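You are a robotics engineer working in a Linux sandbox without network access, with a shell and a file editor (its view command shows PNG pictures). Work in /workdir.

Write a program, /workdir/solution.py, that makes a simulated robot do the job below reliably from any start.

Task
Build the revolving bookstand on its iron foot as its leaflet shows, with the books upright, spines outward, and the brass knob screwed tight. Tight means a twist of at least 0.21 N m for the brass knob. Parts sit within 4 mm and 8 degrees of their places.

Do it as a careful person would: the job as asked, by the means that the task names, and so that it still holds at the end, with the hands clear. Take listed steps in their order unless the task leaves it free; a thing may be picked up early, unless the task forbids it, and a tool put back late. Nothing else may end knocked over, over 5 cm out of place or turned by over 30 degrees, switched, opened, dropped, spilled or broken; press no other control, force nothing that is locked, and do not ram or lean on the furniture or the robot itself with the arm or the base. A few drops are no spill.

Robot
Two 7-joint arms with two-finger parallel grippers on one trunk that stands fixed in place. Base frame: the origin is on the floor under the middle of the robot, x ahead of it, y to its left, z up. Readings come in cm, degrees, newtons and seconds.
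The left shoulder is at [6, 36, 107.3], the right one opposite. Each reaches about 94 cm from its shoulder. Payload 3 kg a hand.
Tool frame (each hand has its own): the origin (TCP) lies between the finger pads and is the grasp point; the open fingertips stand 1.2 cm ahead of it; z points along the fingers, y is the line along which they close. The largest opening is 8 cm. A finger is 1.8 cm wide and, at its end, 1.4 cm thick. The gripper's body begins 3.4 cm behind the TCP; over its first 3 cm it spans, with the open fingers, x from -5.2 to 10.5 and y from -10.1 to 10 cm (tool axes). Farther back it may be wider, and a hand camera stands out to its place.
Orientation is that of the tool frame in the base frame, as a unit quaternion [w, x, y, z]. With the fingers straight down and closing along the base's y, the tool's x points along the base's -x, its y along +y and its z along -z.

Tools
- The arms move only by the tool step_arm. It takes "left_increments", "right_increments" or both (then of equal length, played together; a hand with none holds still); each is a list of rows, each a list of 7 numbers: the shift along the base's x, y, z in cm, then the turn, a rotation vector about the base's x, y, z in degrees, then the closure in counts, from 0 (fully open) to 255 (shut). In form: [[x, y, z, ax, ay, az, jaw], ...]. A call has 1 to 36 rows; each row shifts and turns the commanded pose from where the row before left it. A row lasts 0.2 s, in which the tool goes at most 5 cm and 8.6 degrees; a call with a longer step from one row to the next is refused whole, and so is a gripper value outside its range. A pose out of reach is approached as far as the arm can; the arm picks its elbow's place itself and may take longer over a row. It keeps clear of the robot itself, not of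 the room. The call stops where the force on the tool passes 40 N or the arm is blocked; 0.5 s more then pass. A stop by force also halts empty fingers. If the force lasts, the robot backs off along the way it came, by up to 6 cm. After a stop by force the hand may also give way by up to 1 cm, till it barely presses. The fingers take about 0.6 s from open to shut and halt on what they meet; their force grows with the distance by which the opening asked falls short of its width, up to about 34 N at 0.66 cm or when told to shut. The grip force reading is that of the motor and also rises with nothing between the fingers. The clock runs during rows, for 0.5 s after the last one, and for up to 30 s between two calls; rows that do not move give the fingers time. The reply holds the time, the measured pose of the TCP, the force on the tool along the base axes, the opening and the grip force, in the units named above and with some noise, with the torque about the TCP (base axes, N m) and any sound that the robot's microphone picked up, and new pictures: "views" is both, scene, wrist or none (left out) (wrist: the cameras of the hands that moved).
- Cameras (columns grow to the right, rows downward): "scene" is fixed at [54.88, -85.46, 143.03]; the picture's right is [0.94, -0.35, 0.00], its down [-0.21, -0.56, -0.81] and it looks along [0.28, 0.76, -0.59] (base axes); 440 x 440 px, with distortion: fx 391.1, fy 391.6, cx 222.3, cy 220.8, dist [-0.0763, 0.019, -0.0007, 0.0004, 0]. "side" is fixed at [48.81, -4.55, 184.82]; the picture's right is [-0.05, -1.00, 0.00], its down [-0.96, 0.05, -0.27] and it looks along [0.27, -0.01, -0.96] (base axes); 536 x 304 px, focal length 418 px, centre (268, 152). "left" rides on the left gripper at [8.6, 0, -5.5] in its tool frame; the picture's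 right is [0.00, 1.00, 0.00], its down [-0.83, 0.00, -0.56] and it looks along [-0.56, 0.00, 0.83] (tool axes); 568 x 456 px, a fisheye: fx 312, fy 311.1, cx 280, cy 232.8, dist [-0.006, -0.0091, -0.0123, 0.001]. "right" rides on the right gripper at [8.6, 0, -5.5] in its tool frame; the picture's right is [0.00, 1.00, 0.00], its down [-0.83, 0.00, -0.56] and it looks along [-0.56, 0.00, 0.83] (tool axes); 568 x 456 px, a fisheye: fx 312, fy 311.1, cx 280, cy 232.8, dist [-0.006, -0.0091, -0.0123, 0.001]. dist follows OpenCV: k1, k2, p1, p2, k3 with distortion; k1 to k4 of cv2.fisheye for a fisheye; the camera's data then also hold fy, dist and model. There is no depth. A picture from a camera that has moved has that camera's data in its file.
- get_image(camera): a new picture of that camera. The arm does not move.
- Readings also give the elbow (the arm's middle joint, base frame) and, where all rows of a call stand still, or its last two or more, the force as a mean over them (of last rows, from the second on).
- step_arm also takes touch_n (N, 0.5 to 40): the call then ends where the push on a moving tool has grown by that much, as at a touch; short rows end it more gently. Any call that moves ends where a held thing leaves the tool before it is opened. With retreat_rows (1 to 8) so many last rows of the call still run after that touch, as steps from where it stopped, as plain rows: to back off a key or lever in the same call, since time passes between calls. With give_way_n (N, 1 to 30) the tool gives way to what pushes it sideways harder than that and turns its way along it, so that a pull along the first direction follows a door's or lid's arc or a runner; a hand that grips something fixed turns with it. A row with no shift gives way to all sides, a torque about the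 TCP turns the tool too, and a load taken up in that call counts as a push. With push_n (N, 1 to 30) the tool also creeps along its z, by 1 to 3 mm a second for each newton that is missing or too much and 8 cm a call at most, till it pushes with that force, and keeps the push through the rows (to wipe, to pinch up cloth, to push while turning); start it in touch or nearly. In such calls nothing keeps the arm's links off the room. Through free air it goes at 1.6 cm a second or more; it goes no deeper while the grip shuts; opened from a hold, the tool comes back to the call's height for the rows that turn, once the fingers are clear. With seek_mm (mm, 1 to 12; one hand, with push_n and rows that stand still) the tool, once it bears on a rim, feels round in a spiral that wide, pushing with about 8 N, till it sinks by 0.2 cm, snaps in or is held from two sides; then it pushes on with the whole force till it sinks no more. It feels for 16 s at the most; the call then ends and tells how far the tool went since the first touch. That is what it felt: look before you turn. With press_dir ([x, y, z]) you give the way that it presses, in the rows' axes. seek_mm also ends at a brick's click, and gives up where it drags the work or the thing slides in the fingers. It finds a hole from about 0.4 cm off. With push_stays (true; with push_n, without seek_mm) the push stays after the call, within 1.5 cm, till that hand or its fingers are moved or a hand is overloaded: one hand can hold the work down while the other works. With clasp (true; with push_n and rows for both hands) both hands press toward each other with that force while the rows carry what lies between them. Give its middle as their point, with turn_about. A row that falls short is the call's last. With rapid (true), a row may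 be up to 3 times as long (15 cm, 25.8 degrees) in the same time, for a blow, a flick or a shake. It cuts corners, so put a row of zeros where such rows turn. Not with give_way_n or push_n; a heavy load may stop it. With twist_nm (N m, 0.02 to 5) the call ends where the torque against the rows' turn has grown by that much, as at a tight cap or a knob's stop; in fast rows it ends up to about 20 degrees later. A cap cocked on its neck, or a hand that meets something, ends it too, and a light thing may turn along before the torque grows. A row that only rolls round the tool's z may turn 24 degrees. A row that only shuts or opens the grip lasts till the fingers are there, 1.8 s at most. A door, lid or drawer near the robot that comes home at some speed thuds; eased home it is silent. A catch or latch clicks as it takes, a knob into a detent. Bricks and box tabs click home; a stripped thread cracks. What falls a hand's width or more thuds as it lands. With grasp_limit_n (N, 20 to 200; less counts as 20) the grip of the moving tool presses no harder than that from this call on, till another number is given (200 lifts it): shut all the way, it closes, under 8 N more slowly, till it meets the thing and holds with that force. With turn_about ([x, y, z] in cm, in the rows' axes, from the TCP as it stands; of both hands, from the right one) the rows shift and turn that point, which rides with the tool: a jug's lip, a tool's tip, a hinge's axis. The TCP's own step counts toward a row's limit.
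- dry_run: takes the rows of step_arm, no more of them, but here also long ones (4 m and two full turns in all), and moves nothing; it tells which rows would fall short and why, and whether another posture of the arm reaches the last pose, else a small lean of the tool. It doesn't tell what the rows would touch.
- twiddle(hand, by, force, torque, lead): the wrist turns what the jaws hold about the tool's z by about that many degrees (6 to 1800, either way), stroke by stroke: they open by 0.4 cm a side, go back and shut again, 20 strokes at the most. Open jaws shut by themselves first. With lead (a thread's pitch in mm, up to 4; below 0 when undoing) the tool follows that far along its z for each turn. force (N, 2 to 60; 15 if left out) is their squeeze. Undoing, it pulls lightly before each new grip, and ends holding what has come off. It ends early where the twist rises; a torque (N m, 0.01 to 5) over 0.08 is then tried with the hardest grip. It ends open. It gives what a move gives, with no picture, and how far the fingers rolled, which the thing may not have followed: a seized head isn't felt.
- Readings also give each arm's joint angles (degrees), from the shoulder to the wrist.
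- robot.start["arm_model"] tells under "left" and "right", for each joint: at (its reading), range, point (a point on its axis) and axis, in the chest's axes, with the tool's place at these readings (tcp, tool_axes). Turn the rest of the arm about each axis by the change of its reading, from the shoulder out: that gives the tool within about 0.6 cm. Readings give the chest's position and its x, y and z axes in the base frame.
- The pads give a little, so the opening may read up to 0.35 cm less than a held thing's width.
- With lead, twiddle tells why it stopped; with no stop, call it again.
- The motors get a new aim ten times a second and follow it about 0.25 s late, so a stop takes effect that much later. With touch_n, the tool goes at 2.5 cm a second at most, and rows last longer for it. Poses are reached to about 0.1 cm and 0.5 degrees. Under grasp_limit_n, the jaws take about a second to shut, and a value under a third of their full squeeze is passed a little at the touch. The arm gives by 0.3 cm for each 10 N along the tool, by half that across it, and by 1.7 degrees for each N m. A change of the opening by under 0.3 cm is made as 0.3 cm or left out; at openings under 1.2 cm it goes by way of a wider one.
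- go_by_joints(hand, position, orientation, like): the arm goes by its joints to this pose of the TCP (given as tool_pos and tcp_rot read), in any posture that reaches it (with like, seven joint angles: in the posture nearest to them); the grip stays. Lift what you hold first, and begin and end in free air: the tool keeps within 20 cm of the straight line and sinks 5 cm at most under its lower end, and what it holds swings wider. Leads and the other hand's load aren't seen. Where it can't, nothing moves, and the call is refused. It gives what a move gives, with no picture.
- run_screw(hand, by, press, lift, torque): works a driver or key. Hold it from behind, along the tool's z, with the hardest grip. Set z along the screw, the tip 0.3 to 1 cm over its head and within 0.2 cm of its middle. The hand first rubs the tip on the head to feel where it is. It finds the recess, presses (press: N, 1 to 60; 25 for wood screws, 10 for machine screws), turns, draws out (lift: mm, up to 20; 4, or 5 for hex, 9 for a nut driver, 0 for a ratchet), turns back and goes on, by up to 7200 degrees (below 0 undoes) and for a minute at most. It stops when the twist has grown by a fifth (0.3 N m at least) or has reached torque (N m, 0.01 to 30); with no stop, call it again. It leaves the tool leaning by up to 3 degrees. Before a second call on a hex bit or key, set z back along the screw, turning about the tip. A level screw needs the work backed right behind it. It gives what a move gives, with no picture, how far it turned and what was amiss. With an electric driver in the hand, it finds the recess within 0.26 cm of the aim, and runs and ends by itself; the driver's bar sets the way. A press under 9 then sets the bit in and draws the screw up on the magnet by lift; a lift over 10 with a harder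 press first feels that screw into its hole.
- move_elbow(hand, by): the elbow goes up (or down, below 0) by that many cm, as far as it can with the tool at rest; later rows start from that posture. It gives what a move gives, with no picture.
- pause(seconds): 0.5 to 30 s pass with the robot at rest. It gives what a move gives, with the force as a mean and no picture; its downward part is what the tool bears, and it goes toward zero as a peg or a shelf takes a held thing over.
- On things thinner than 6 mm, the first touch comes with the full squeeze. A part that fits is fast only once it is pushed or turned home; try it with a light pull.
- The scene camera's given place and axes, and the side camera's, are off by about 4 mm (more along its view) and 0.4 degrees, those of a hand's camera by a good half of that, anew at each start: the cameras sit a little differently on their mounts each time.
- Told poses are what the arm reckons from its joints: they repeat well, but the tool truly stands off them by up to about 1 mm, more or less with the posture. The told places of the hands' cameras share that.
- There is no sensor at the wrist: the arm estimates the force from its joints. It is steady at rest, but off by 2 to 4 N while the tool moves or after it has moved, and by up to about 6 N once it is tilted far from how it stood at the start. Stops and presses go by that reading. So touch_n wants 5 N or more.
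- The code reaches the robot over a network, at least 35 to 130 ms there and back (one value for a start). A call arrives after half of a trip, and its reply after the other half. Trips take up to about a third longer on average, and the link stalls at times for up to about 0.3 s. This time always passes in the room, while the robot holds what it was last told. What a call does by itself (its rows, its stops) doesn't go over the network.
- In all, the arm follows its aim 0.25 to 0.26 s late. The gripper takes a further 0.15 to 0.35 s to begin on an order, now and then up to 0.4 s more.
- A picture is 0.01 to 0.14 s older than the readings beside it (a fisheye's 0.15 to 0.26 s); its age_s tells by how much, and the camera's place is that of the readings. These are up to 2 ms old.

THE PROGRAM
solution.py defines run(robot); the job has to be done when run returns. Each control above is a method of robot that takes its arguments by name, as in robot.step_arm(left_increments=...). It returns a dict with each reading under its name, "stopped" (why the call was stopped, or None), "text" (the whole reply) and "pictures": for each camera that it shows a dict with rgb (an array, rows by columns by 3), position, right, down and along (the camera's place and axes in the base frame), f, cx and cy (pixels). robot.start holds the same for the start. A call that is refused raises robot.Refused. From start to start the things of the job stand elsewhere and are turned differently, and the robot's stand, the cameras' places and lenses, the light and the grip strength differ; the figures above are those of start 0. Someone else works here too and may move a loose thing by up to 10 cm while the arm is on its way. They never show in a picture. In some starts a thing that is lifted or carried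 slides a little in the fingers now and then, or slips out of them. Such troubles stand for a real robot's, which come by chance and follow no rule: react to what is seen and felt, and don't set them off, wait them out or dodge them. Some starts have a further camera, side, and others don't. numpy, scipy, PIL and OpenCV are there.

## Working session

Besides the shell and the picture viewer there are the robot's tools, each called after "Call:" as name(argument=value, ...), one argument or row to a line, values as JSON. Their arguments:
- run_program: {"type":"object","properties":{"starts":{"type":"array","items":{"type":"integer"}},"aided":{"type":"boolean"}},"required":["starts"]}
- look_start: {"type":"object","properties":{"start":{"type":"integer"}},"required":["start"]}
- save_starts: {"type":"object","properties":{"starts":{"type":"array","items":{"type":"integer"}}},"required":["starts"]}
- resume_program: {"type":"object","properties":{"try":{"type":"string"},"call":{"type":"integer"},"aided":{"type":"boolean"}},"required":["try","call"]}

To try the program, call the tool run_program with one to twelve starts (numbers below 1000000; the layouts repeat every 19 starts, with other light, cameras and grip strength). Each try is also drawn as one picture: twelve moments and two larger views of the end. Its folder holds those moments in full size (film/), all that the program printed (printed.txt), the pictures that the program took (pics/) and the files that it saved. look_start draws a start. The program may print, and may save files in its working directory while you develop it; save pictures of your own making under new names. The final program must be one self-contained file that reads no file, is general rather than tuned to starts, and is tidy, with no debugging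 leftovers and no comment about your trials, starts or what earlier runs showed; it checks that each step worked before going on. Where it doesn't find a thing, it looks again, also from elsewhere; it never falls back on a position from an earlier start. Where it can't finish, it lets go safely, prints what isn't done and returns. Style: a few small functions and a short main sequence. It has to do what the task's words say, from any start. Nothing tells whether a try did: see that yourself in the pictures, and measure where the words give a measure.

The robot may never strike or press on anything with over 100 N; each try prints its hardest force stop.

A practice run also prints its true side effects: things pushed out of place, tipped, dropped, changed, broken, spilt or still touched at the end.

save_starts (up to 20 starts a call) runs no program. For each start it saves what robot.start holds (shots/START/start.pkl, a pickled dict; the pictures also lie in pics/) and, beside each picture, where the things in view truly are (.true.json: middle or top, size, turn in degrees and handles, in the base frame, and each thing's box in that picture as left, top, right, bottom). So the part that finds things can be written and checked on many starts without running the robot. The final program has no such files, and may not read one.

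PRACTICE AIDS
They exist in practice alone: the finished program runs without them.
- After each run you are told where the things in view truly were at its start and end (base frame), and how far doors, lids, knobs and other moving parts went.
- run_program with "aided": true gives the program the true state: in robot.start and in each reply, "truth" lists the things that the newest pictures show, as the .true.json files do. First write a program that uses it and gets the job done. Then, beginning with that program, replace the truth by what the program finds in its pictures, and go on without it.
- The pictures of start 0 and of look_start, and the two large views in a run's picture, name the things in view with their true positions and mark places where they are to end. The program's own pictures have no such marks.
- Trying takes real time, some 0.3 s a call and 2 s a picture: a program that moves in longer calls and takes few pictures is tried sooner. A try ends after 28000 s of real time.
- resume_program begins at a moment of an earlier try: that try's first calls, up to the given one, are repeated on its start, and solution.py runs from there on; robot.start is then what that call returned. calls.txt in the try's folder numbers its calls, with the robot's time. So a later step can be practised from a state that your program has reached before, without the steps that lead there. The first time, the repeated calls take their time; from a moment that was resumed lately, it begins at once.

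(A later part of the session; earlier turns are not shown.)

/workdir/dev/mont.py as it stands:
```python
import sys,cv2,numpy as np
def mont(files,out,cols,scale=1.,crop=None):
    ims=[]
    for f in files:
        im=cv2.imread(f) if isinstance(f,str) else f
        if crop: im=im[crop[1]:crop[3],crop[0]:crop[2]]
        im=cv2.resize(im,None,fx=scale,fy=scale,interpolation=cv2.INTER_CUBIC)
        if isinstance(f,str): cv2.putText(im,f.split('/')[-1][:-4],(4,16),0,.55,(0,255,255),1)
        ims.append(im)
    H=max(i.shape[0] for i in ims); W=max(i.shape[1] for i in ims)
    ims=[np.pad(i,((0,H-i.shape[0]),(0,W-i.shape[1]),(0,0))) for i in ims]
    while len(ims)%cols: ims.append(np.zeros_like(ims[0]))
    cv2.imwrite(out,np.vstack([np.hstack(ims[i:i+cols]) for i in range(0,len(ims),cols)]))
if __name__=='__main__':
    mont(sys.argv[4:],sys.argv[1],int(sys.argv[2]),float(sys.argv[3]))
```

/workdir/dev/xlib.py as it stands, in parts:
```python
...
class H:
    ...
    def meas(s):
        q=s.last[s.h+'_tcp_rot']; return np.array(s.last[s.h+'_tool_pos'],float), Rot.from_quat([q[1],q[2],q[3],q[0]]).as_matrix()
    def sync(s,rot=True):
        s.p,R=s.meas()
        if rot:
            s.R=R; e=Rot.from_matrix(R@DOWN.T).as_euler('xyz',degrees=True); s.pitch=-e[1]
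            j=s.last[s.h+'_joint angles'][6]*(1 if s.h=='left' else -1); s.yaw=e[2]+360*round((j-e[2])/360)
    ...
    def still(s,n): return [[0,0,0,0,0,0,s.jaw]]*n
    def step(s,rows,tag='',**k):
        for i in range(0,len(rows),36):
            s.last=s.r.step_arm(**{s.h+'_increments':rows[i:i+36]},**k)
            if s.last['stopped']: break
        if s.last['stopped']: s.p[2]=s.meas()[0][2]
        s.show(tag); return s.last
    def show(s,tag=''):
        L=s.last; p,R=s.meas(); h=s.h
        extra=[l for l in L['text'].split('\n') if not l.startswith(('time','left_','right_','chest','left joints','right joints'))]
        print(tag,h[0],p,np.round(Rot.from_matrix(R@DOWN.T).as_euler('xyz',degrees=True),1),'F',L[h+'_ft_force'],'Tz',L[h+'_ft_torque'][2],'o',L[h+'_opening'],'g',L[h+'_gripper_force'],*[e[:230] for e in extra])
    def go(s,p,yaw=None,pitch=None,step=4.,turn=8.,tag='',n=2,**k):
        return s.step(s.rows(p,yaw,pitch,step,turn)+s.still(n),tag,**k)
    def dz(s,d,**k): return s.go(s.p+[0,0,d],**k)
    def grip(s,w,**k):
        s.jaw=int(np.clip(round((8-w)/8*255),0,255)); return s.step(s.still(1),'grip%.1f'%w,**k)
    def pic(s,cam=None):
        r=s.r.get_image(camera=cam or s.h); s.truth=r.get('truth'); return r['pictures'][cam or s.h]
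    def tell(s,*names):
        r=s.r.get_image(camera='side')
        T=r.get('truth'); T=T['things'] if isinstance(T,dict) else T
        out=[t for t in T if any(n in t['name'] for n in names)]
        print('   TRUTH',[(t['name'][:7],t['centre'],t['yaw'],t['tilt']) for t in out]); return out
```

Call:
resume_program(
  try="runs/014_start19",
  call=38,
  aided=true,
)

```text
start 19: the program ran to its end; ended at 156 s after 48 calls; force stops 0; side effects: case knob is still touched; picture: runs/016_start19/film.png
truly, at the start (base frame, cm): iron foot middle [74.1, -4.2, 77.4], turned -142.0 degrees; turning shelf middle [81.0, 15.0, 81.6], turned -88.0 degrees; divider panel middle [73.5, 29.5, 79.8], turned -90.0 degrees; divider panel middle [77.8, 29.5, 79.8], turned -90.0 degrees; divider panel middle [82.1, 29.5, 79.8], turned -90.0 degrees; divider panel middle [86.4, 29.5, 79.8], turned -90.0 degrees; corner post middle [73.5, -42.0, 80.1], turned -90.0 degrees; corner post middle [77.8, -42.0, 80.1], turned -90.0 degrees; corner post middle [82.1, -42.0, 80.1], turned -90.0 degrees; corner post middle [86.4, -42.0, 80.1], turned -90.0 degrees; red miniature book middle [60.0, 12.1, 78.7], turned 31.0 degrees; red miniature book middle [60.6, -32.8, 78.7], turned -90.0 degrees; blue miniature book middle [72.4, -23.7, 78.7], turned 62.0 degrees; blue miniature book middle [69.0, 25.9, 78.7], turned -13.0 degrees; yellow miniature book middle [57.6, -6.2, 78.7], turned 137.0 degrees; yellow miniature book middle [70.3, -32.3, 78.7], turned -177.0 degrees
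truly, at the end (base frame, cm): iron foot middle [68.1, -3.0, 77.4], turned -142.0 degrees; turning shelf middle [68.2, -2.9, 83.6], turned -91.0 degrees; divider panel middle [73.5, 29.5, 79.8], turned -90.0 degrees; divider panel middle [77.8, 29.5, 79.8], turned -90.0 degrees; divider panel middle [82.1, 29.5, 79.8], turned -90.0 degrees; divider panel middle [86.4, 29.5, 79.8], turned -90.0 degrees; corner post middle [73.5, -42.0, 80.1], turned -90.0 degrees; corner post middle [77.8, -42.0, 80.1], turned -90.0 degrees; corner post middle [82.1, -42.0, 80.1], turned -90.0 degrees; corner post middle [86.4, -42.0, 80.1], turned -90.0 degrees; red miniature book middle [60.0, 12.1, 78.7], turned 31.0 degrees; red miniature book middle [60.6, -32.8, 78.7], turned -90.0 degrees; blue miniature book middle [74.4, -19.1, 76.4], turned -10.0 degrees; blue miniature book middle [69.0, 25.9, 78.7], turned -13.0 degrees; yellow miniature book middle [57.5, -6.2, 78.7], turned 138.0 degrees; yellow miniature book middle [71.5, -36.3, 78.7], turned 161.0 degrees
grip0.0 r [ 80.03 -25.99  76.25] [-0.   0.2 -0.3] F [0.2, 0.0, 0.2] Tz 0.0 o 2.91 g 22.2
grip5.0 r [ 80.03 -25.98  76.25] [-0.   0.2 -0.3] F [0.0, 0.1, 0.0] Tz 0.0 o 5.0 g 0.1
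 r [ 79.98 -25.99  81.98] [-0.   0.2 -0.3] F [0.3, 0.4, 0.1] Tz -0.15 o 5.0 g 0.0
 r [ 79.97 -25.98  82.01] [ 0.1  0.4 59.6] F [0.4, 1.1, 0.7] Tz -0.11 o 5.0 g 0.1
 r [ 80.06 -25.97  81.97] [1.000e-01 1.000e-01 1.399e+02] F [0.0, 1.3, 0.8] Tz -0.08 o 5.0 g 0.0
 r [ 78.11 -25.94  81.97] [  0.3   0.2 -70.3] F [0.1, -0.2, 0.3] Tz -0.12 o 5.0 g 0.0
 r [ 80.11 -25.98  81.93] [ 0.1  0.2 -0.3] F [0.6, 0.9, 1.1] Tz -0.06 o 5.0 g 0.0
 r [ 80.12 -25.96  76.3 ] [ 0.1  0.1 -0.5] F [0.3, -0.5, 0.5] Tz 0.14 o 5.0 g 0.0
grip0.0 r [ 80.12 -25.96  76.3 ] [ 0.1  0.1 -0.5] F [0.3, -0.3, 0.5] Tz 0.1 o 2.89 g 22.3
 r [ 80.08 -25.99  96.29] [ 0.1  0.1 -0.3] F [0.9, 0.6, -0.7] Tz -0.05 o 2.89 g 21.5
 r [68.27 -3.03 94.87] [ 1.000e-01  2.000e-01 -1.456e+02] F [1.0, 0.2, -1.2] Tz -0.03 o 2.89 g 22.3
 r [68.19 -3.06 92.42] [ 1.000e-01  2.000e-01 -1.456e+02] F [0.2, -0.4, -0.3] Tz -0.1 o 2.89 g 22.0
down r [68.23 -3.07 91.74] [ 1.000e-01  2.000e-01 -1.456e+02] F [-0.4, -1.0, 1.0] Tz 0.13 o 2.89 g 22.2 stopped in row 8 (right hand): the force on the tool changed by as much as was asked; the commanded pose now lies on the row's line, as far along as the tool got
 r [68.23 -3.07 91.74] [ 1.000e-01  2.000e-01 -1.456e+02] F [-0.5, -1.0, 0.8] Tz 0.14 o 2.89 g 21.7
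 r [68.28 -3.04 91.72] [ -0.2   0.4 154.3] F [1.0, -1.6, 5.1] Tz -0.09 o 2.89 g 22.2
 r [68.29 -3.05 91.72] [-0.1  0.1 94.6] F [0.9, -1.3, 3.9] Tz -0.11 o 2.89 g 22.3
 r [68.31 -3.05 91.72] [ 0.1  0.2 34.6] F [0.8, -2.0, 4.8] Tz -0.08 o 2.89 g 21.9
 r [68.22 -3.07 91.29] [ -0.    0.1 -25.7] F [-1.6, -0.7, 5.8] Tz 0.12 o 2.75 g 22.1
 r [68.17 -3.09 91.28] [ -0.2   0.  -85.5] F [-3.5, -4.2, 4.7] Tz -0.07 o 2.75 g 22.2
   TRUTH [('turning', [68.1, -2.9, 83.6], -91.0, 0)]
pull r [68.19 -3.09 91.29] [ -0.2   0.  -85.7] F [-1.8, -2.5, 1.1] Tz -0.12 o 2.75 g 22.3
 r [68.21 -3.08 91.29] [ -0.2   0.  -85.7] F [-2.9, -3.1, 4.4] Tz -0.1 o 2.75 g 22.1
```

```bash
cd /workdir/runs/016_start19; python3 ../../dev/mont.py /workdir/v/a.png 4 0.8 $(ls pics/*_right.png | tail -8)
```

```text
(no output)
```

View /workdir/v/a.png

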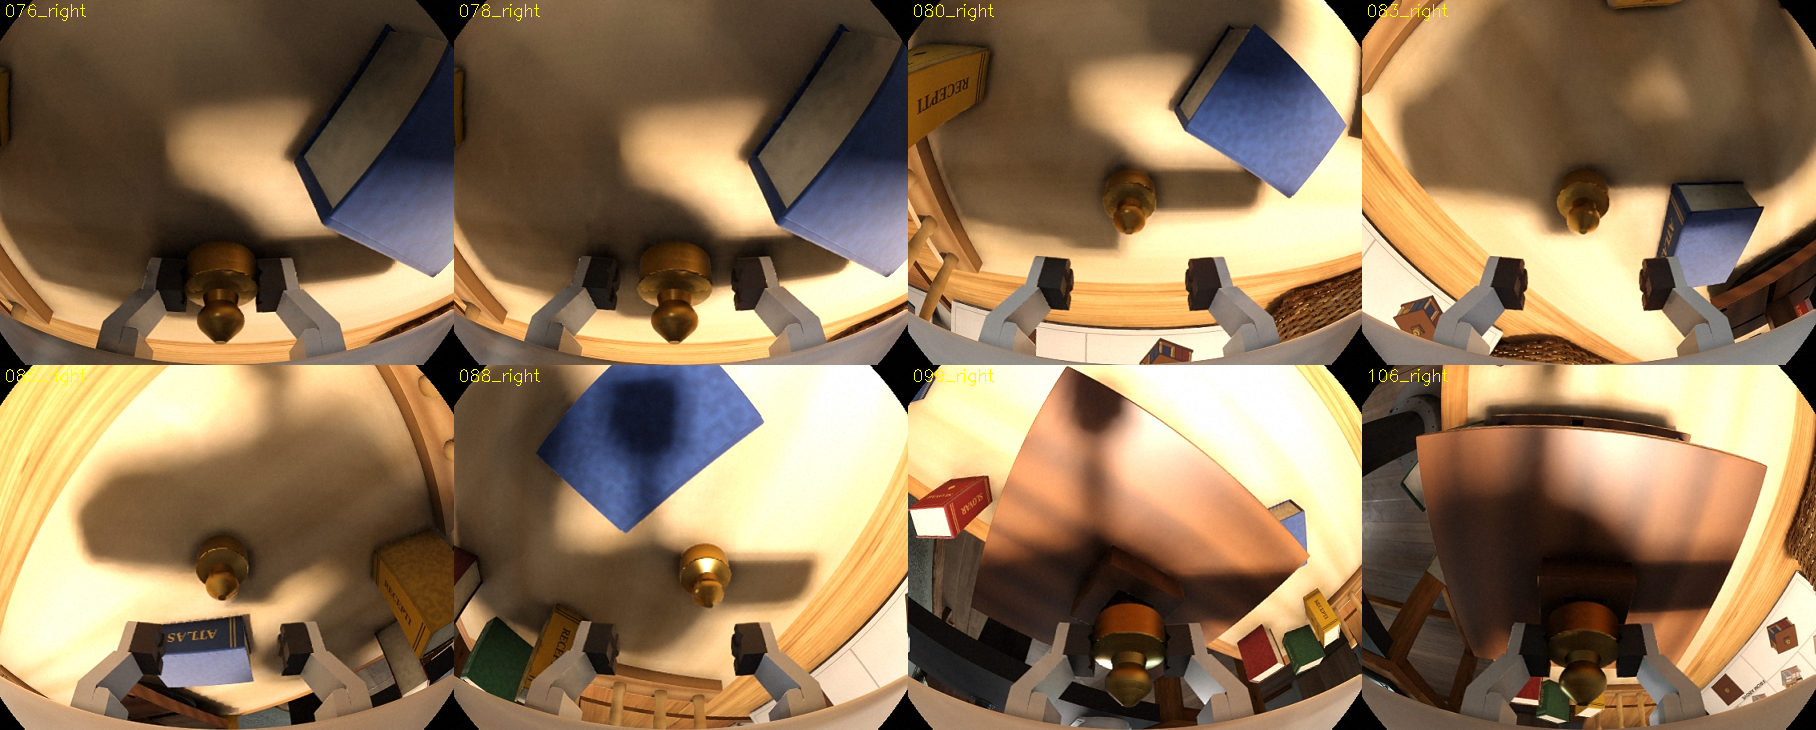

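```bash
cd /workdir; tail -14 runs/016_start19/calls.txt | tr '\n' ';'; cat > dev/e8.py <<'E'
def run(robot):
    L=H(robot,'left'); R=H(robot,'right'); c=np.array([68,-3,0.]); R.yaw=215
    R.dz(.5); R.go(c+[0,0,92.2]); R.go(c+[0,0,89],step=.15,touch_n=6,tag='down')
    r=R.step(R.still(4),'seek',push_n=8,seek_mm=4); print(r['text'][-400:]); R.sync(False); R.pic()
    for y in range(215,-70,-60):
        R.go(R.p,y-60,n=1,push_n=4,turn=8); R.p[2]=R.meas()[0][2]
    R.pic(); R.tell('shelf')
    R.dz(.3,tag='pull'); R.dz(-.3)
E
cat dev/xlib.py dev/e8.py > solution.py
```

```text
73 137.1 s step_arm;74 138.3 s step_arm;75 140.4 s step_arm;76 141.6 s step_arm;77 141.7 s get_image;78 144.0 s step_arm;79 146.4 s step_arm;80 148.7 s step_arm;81 151.2 s step_arm;82 153.6 s step_arm;83 153.6 s get_image;84 153.7 s get_image;85 154.8 s step_arm;86 156.0 s step_arm;
```

Call:
resume_program(
  try="runs/016_start19",
  call=76,
  aided=true,
)

```text
start 19: the program ran to its end; ended at 177 s after 14 calls; force stops 0; side effects: case knob is still touched; picture: runs/017_start19/film.png
truly, at the start (base frame, cm): iron foot middle [74.1, -4.2, 77.4], turned -142.0 degrees; turning shelf middle [81.0, 15.0, 81.6], turned -88.0 degrees; divider panel middle [73.5, 29.5, 79.8], turned -90.0 degrees; divider panel middle [77.8, 29.5, 79.8], turned -90.0 degrees; divider panel middle [82.1, 29.5, 79.8], turned -90.0 degrees; divider panel middle [86.4, 29.5, 79.8], turned -90.0 degrees; corner post middle [73.5, -42.0, 80.1], turned -90.0 degrees; corner post middle [77.8, -42.0, 80.1], turned -90.0 degrees; corner post middle [82.1, -42.0, 80.1], turned -90.0 degrees; corner post middle [86.4, -42.0, 80.1], turned -90.0 degrees; red miniature book middle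 [60.0, 12.1, 78.7], turned 31.0 degrees; red miniature book middle [60.6, -32.8, 78.7], turned -90.0 degrees; blue miniature book middle [72.4, -23.7, 78.7], turned 62.0 degrees; blue miniature book middle [69.0, 25.9, 78.7], turned -13.0 degrees; yellow miniature book middle [57.6, -6.2, 78.7], turned 137.0 degrees; yellow miniature book middle [70.3, -32.3, 78.7], turned -177.0 degrees
truly, at the end (base frame, cm): turning shelf middle [67.9, -2.8, 83.8], turned -89.0 degrees; divider panel middle [73.5, 29.5, 79.8], turned -90.0 degrees; divider panel middle [77.8, 29.5, 79.8], turned -90.0 degrees; divider panel middle [82.1, 29.5, 79.8], turned -90.0 degrees; divider panel middle [86.4, 29.5, 79.8], turned -90.0 degrees; corner post middle [73.5, -42.0, 80.1], turned -90.0 degrees; corner post middle [77.8, -42.0, 80.1], turned -90.0 degrees; corner post middle [82.1, -42.0, 80.1], turned -90.0 degrees; corner post middle [86.4, -42.0, 80.1], turned -90.0 degrees; red miniature book middle [60.0, 12.1, 78.7], turned 31.0 degrees; red miniature book middle [60.6, -32.8, 78.7], turned -90.0 degrees; blue miniature book middle [74.4, -19.1, 76.4], turned -7.0 degrees; blue miniature book middle [69.0, 25.9, 78.7], turned -13.0 degrees; yellow miniature book middle [57.5, -6.2, 78.7], turned 138.0 degrees; yellow miniature book middle [71.4, -36.3, 78.7], turned 161.0 degrees; green miniature book middle [65.1, -41.6, 78.7], turned -131.0 degrees
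 r [68.23 -3.05 92.18] [ 0.000e+00  1.000e-01 -1.448e+02] F [-0.3, -0.6, -0.4] Tz -0.04 o 2.89 g 22.2
 r [68.   -2.95 92.25] [ 0.000e+00  1.000e-01 -1.448e+02] F [0.6, -0.2, -0.5] Tz -0.07 o 2.89 g 21.2
down r [67.99 -2.95 91.65] [ 0.000e+00  1.000e-01 -1.448e+02] F [0.4, 0.6, -0.2] Tz 0.15 o 2.75 g 21.9 stopped in row 7 (right hand): the force on the tool changed by as much as was asked; the commanded pose now lies on the row's line, as far along as the tool got
seek r [67.81 -2.66 91.4 ] [   0.8    0.5 -145.1] F [0.9, -5.0, 6.0] Tz -0.24 o 2.75 g 21.7 the right tool went since the first touch: [-0.23, 0.32, -0.03]
 -0.24]
right_opening: 2.75
right_gripper_force: 21.7
right_joint angles: [1.7, 41.6, 33.7, 88.8, -26.9, 57.1, -171.5]
right_elbow: [32.01, -30.59, 126.39]
right joints allow a turn about the tool's z of: [320.0, -40.0]
the right tool went since the first touch: [-0.23, 0.32, -0.03]
chest position: [-0.01, -0.02, 107.29]
chest axes: [[1.0, 0.0, 0.0001], [0.0, 1.0, 0.0001], [-0.0001, -0.0001, 1.0]]
 r [67.78 -2.66 91.33] [-1.000e-01  4.000e-01  1.546e+02] F [1.6, -4.5, 2.3] Tz -0.06 o 2.75 g 22.1
 r [67.81 -2.62 91.33] [-0.7  0.1 94.8] F [4.6, -2.7, 2.4] Tz -0.04 o 2.75 g 22.5
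 r [67.92 -2.68 91.29] [-0.7 -0.3 34.7] F [4.7, -3.5, 4.2] Tz 0.12 o 2.75 g 22.1
 r [67.86 -2.73 91.29] [ -0.2  -0.3 -25.3] F [2.5, -3.9, 3.1] Tz -0.17 o 2.75 g 22.6
 r [67.82 -2.68 91.29] [  0.7   0.1 -85.1] F [3.7, -2.3, 1.8] Tz -0.01 o 2.75 g 22.2
   TRUTH [('turning', [67.9, -2.8, 83.7], -89.0, 2)]
pull r [67.76 -2.65 91.32] [  0.5  -0.  -85.2] F [4.5, -2.1, -1.9] Tz -0.06 o 2.75 g 22.1
 r [67.79 -2.63 91.32] [  0.4  -0.1 -85.2] F [3.4, -3.4, 3.2] Tz -0.06 o 2.75 g 22.1
```

```bash
cd /workdir/runs; python3 - <<'E'
import cv2,glob,numpy as np
fs=['016_start19/pics/076_right.png','016_start19/pics/099_right.png','016_start19/pics/106_right.png']+sorted(glob.glob('017_start19/pics/*_right.png'))[-2:]
ims=[]
for f in fs:
    im=cv2.imread(f)[236:456,215:345]; im=(255*(im/255.)**.5).astype(np.uint8); ims.append(cv2.resize(im,None,fx=3,fy=3,interpolation=cv2.INTER_CUBIC))
cv2.imwrite('/workdir/v/a.png',np.hstack(ims))
E
```

```text
(no output)
```

View /workdir/v/a.png

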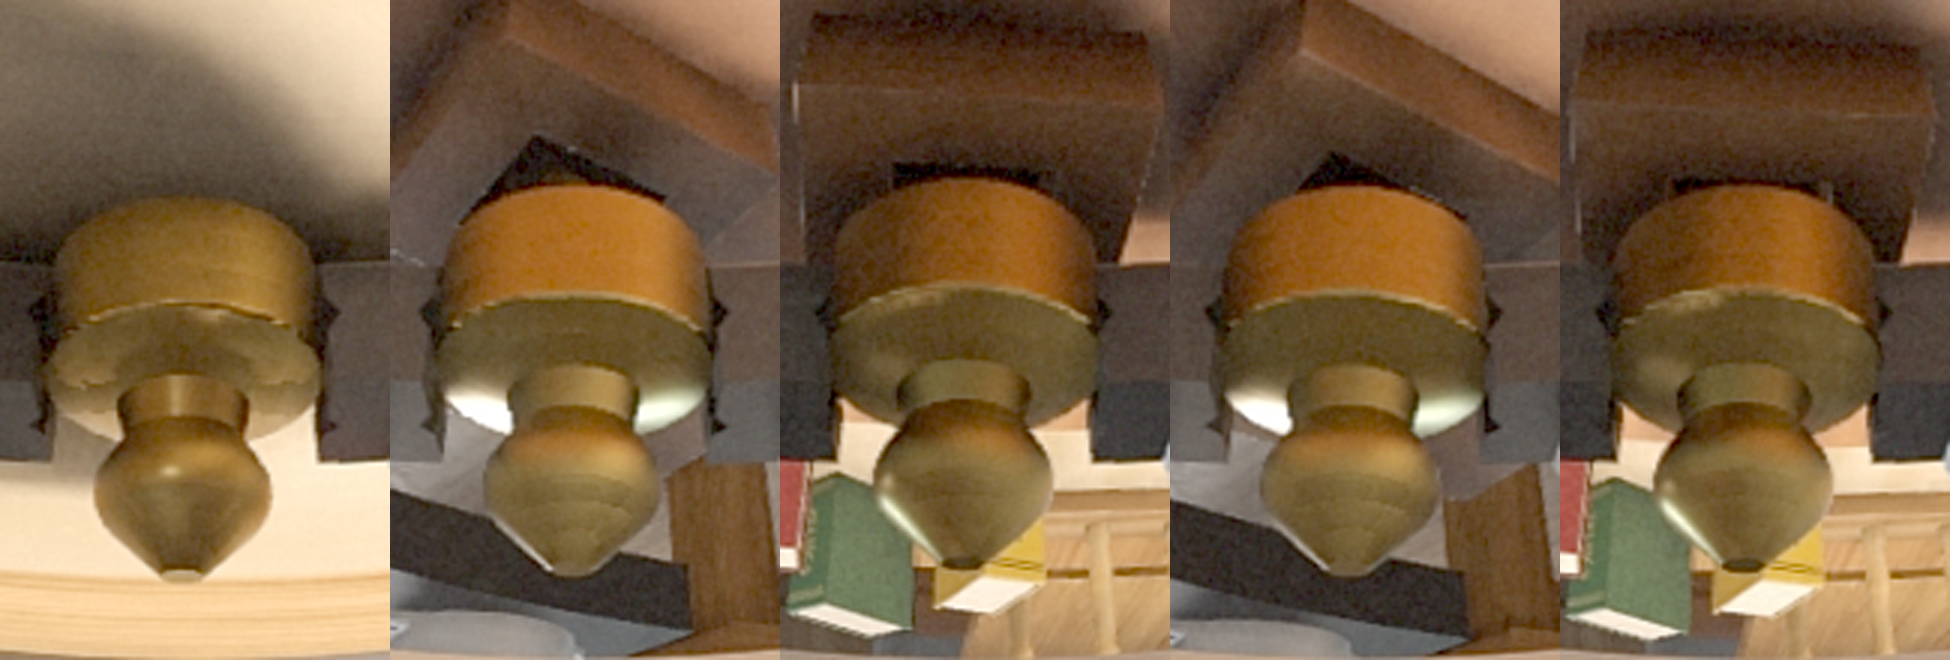

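```bash
cd /workdir; tail -2 runs/017_start19/calls.txt; cat > dev/e8.py <<'E'
def run(robot):
    L=H(robot,'left'); R=H(robot,'right'); c=np.array([68,-3,0.]); R.yaw=-85
    R.go(c+[0,0,91.3]); R.grip(4); R.go(R.p,30); R.pic()
    L.grip(8); L.go([66,20,100],-90,40); L.go([68,14,92],-90,70); L.go([68,9,87.2]); L.pic(); L.go([68,6.15,87.2],step=.3,touch_n=6); L.pic(); R.tell('shelf')
    for i in range(4):
        R.last=robot.twiddle(hand='right',by=1080,lead=1.25,torque=.28); R.show('tw'); R.tell('shelf'); L.last=R.last; L.show()
        if R.last['stopped']: break
    print(R.last['text']); R.pic(); L.pic()
E
cat dev/xlib.py dev/e8.py > solution.py
```

```text
89 176.2 s step_arm
90 177.4 s step_arm
```

```bash
cd /workdir; ls; ls dev; cat solution.py
```

```text
dev
pics
runs
shots
solution.py
start0
v
P_left.pkl
P_right.pkl
cam.py
e1.py
e2.py
e3.py
e4.py
e5.py
e6.py
e7.py
e8.py
e9.py
m1.py
m2.py
m3.py
m4.py
m5.py
meas.py
mont.py
xlib.py
import numpy as np, cv2, json, pickle
from scipy.spatial.transform import Rotation as Rot
DOWN=np.array([[-1.,0,0],[0,1,0],[0,0,-1]])
def rz(a): return Rot.from_euler('z',a,degrees=True).as_matrix()
def ry(a): return Rot.from_euler('y',a,degrees=True).as_matrix()
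def RR(yaw,pitch): return rz(yaw)@ry(-pitch)@DOWN
class H:
    def __init__(s,robot,h):
        s.r=robot; s.h=h; s.last=robot.start
        s.jaw=255 if robot.start[h+'_gripper_force']>8 else int(np.clip(round((8-robot.start[h+'_opening'])/8*255),0,255))
        s.sync()
    def meas(s):
        q=s.last[s.h+'_tcp_rot']; return np.array(s.last[s.h+'_tool_pos'],float), Rot.from_quat([q[1],q[2],q[3],q[0]]).as_matrix()
    def sync(s,rot=True):
        s.p,R=s.meas()
        if rot:
            s.R=R; e=Rot.from_matrix(R@DOWN.T).as_euler('xyz',degrees=True); s.pitch=-e[1]
            j=s.last[s.h+'_joint angles'][6]*(1 if s.h=='left' else -1); s.yaw=e[2]+360*round((j-e[2])/360)
    def rows(s,p,yaw=None,pitch=None,step=4.,turn=8.):
        yaw=s.yaw if yaw is None else yaw; pitch=s.pitch if pitch is None else pitch
        d=np.array(p,float)-s.p; n=int(max(1,np.ceil(np.linalg.norm(d)/step),np.ceil(np.hypot(yaw-s.yaw,pitch-s.pitch)/turn))); out=[]
        for i in range(1,n+1):
            R=RR(s.yaw+(yaw-s.yaw)*i/n,s.pitch+(pitch-s.pitch)*i/n); out.append([*map(float,d/n),*map(float,Rot.from_matrix(R@s.R.T).as_rotvec(degrees=True)),s.jaw]); s.R=R
        s.p=np.array(p,float); s.yaw=yaw; s.pitch=pitch; return out
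    def still(s,n): return [[0,0,0,0,0,0,s.jaw]]*n
    def step(s,rows,tag='',**k):
        for i in range(0,len(rows),36):
            s.last=s.r.step_arm(**{s.h+'_increments':rows[i:i+36]},**k)
            if s.last['stopped']: break
        if s.last['stopped']: s.p[2]=s.meas()[0][2]
        s.show(tag); return s.last
    def show(s,tag=''):
        L=s.last; p,R=s.meas(); h=s.h
        extra=[l for l in L['text'].split('\n') if not l.startswith(('time','left_','right_','chest','left joints','right joints'))]
        print(tag,h[0],p,np.round(Rot.from_matrix(R@DOWN.T).as_euler('xyz',degrees=True),1),'F',L[h+'_ft_force'],'Tz',L[h+'_ft_torque'][2],'o',L[h+'_opening'],'g',L[h+'_gripper_force'],*[e[:230] for e in extra])
    def go(s,p,yaw=None,pitch=None,step=4.,turn=8.,tag='',n=2,**k):
        return s.step(s.rows(p,yaw,pitch,step,turn)+s.still(n),tag,**k)
    def dz(s,d,**k): return s.go(s.p+[0,0,d],**k)
    def grip(s,w,**k):
        s.jaw=int(np.clip(round((8-w)/8*255),0,255)); return s.step(s.still(1),'grip%.1f'%w,**k)
    def pic(s,cam=None):
        r=s.r.get_image(camera=cam or s.h); s.truth=r.get('truth'); return r['pictures'][cam or s.h]
    def tell(s,*names):
        r=s.r.get_image(camera='side')
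        T=r.get('truth'); T=T['things'] if isinstance(T,dict) else T
        out=[t for t in T if any(n in t['name'] for n in names)]
        print('   TRUTH',[(t['name'][:7],t['centre'],t['yaw'],t['tilt']) for t in out]); return out
def run(robot):
    L=H(robot,'left'); R=H(robot,'right'); c=np.array([68,-3,0.]); R.yaw=-85
    R.go(c+[0,0,91.3]); R.grip(4); R.go(R.p,30); R.pic()
    L.grip(8); L.go([66,20,100],-90,40); L.go([68,14,92],-90,70); L.go([68,9,87.2]); L.pic(); L.go([68,6.15,87.2],step=.3,touch_n=6); L.pic(); R.tell('shelf')
    for i in range(4):
        R.last=robot.twiddle(hand='right',by=1080,lead=1.25,torque=.28); R.show('tw'); R.tell('shelf'); L.last=R.last; L.show()
        if R.last['stopped']: break
    print(R.last['text']); R.pic(); L.pic()
```

Call:
resume_program(
  try="runs/017_start19",
  call=90,
  aided=true,
)

```text
start 19: the program ran to its end; ended at 328 s after 18 calls; force stops 0; side effects: case top is still touched; picture: runs/018_start19/film.png
truly, at the start (base frame, cm): iron foot middle [74.1, -4.2, 77.4], turned -142.0 degrees; turning shelf middle [81.0, 15.0, 81.6], turned -88.0 degrees; divider panel middle [73.5, 29.5, 79.8], turned -90.0 degrees; divider panel middle [77.8, 29.5, 79.8], turned -90.0 degrees; divider panel middle [82.1, 29.5, 79.8], turned -90.0 degrees; divider panel middle [86.4, 29.5, 79.8], turned -90.0 degrees; corner post middle [73.5, -42.0, 80.1], turned -90.0 degrees; corner post middle [77.8, -42.0, 80.1], turned -90.0 degrees; corner post middle [82.1, -42.0, 80.1], turned -90.0 degrees; corner post middle [86.4, -42.0, 80.1], turned -90.0 degrees; red miniature book middle [60.0, 12.1, 78.7], turned 31.0 degrees; red miniature book middle [60.6, -32.8, 78.7], turned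 -90.0 degrees; blue miniature book middle [72.4, -23.7, 78.7], turned 62.0 degrees; blue miniature book middle [69.0, 25.9, 78.7], turned -13.0 degrees; yellow miniature book middle [57.6, -6.2, 78.7], turned 137.0 degrees; yellow miniature book middle [70.3, -32.3, 78.7], turned -177.0 degrees
truly, at the end (base frame, cm): iron foot middle [68.0, -3.0, 77.4], turned -142.0 degrees; turning shelf middle [68.0, -3.0, 83.6], turned -98.0 degrees; divider panel middle [73.5, 29.5, 79.8], turned -90.0 degrees; divider panel middle [77.8, 29.5, 79.8], turned -90.0 degrees; divider panel middle [82.1, 29.5, 79.8], turned -90.0 degrees; divider panel middle [86.4, 29.5, 79.8], turned -90.0 degrees; corner post middle [73.5, -42.0, 80.1], turned -90.0 degrees; corner post middle [77.8, -42.0, 80.1], turned -90.0 degrees; corner post middle [82.1, -42.0, 80.1], turned -90.0 degrees; corner post middle [86.4, -42.0, 80.1], turned -90.0 degrees; red miniature book middle [60.0, 12.1, 78.7], turned 31.0 degrees; red miniature book middle [60.6, -32.8, 78.7], turned -90.0 degrees; blue miniature book middle [74.4, -19.1, 76.4], turned -3.0 degrees; blue miniature book middle [69.0, 25.9, 78.7], turned -13.0 degrees; yellow miniature book middle [57.2, -6.1, 78.7], turned 143.0 degrees; yellow miniature book middle [71.4, -36.3, 78.7], turned 161.0 degrees
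 r [67.9  -2.86 91.25] [ -0.1   0.4 -85.2] F [2.0, 0.1, 2.5] Tz -0.04 o 2.75 g 22.2
grip4.0 r [67.9  -2.88 91.24] [  0.    0.5 -85.2] F [1.1, 1.0, -0.5] Tz 0.03 o 3.95 g 0.1
 r [67.81 -2.82 91.1 ] [-0.7  0.2 30.1] F [-0.7, 0.2, 0.0] Tz -0.04 o 3.95 g 0.0
grip8.0 l [ 54.98  35.   101.99] [ 0.1 -0.   0.2] F [0.6, 0.3, -0.4] Tz 0.05 o 8.0 g 0.1
 l [ 65.96  20.08 100.02] [  0.3 -40.1 -90.2] F [0.4, 0.9, -0.6] Tz 0.04 o 8.0 g 0.1
 l [68.07 14.05 92.05] [  0.6 -70.  -90.4] F [2.4, 1.3, 0.4] Tz 0.07 o 8.0 g 0.0
 l [68.02  9.05 87.24] [  0.2 -70.  -90.1] F [1.9, 0.5, 0.4] Tz -0.01 o 8.0 g 0.0
 l [68.01  6.29 87.21] [  0.2 -70.  -90.1] F [1.4, 2.6, 0.0] Tz -0.04 o 8.0 g 0.0
   TRUTH [('turning', [68.0, -3.0, 83.6], -89.0, 0)]
tw r [67.97 -3.   90.66] [ -0.8   0.2 -89.8] F [0.1, -0.5, 0.2] Tz -0.08 o 4.58 g 0.0 fingers rolled: 1020.0 strokes: 7
   TRUTH [('turning', [68.0, -3.0, 83.6], -95.0, 0)]
 l [68.01  6.29 87.22] [  0.2 -70.  -90.1] F [0.9, 1.9, 0.1] Tz -0.01 o 8.0 g 0.3 fingers rolled: 1020.0 strokes: 7
tw r [67.94 -3.03 90.38] [  0.1   0.9 -16.2] F [1.2, -0.4, -0.5] Tz -0.05 o 4.56 g 0.2 fingers rolled: 856.0 strokes: 7 stopped: the twist at the wrist rose to the torque asked for
   TRUTH [('turning', [68.0, -3.0, 83.6], -98.0, 0)]
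 l [68.03  6.3  87.22] [  0.3 -70.1 -90.4] F [1.3, 3.2, -0.2] Tz -0.25 o 8.0 g 0.2 fingers rolled: 856.0 strokes: 7 stopped: the twist at the wrist rose to the torque asked for
time: 328.2
left_tool_pos: [68.03, 6.3, 87.22]
left_tcp_rot: [0.406, 0.58, 0.578, -0.406]
left_ft_force: [1.3, 3.2, -0.2]
left_mean force: [1.78, 3.46, -0.29]
left_ft_torque: [-0.31, 0.01, -0.25]
left_opening: 8.0
left_gripper_force: 0.2
left_joint angles: [11.5, 41.8, 1.2, 99.7, 85.9, 66.2, -138.6]
left_elbow: [32.59, 30.41, 125.39]
right_tool_pos: [67.94, -3.03, 90.38]
right_tcp_rot: [-0.008, 0.141, 0.99, 0.002]
right_ft_force: [1.2, -0.4, -0.5]
right_mean force: [1.27, -0.51, -0.53]
right_ft_torque: [0.13, 0.16, -0.05]
right_opening: 4.56
right_gripper_force: 0.2
right_joint angles: [26.7, 37.6, 1.4, 88.8, 0.0, 54.3, 44.0]
right_elbow: [29.0, -24.19, 127.29]
chest position: [0.0, -0.01, 107.29]
chest axes: [[1.0, 0.0, 0.0], [0.0, 1.0, 0.0], [0.0, 0.0, 1.0]]
fingers rolled: 856.0
strokes: 7
stopped: the twist at the wrist rose to the torque asked for
```

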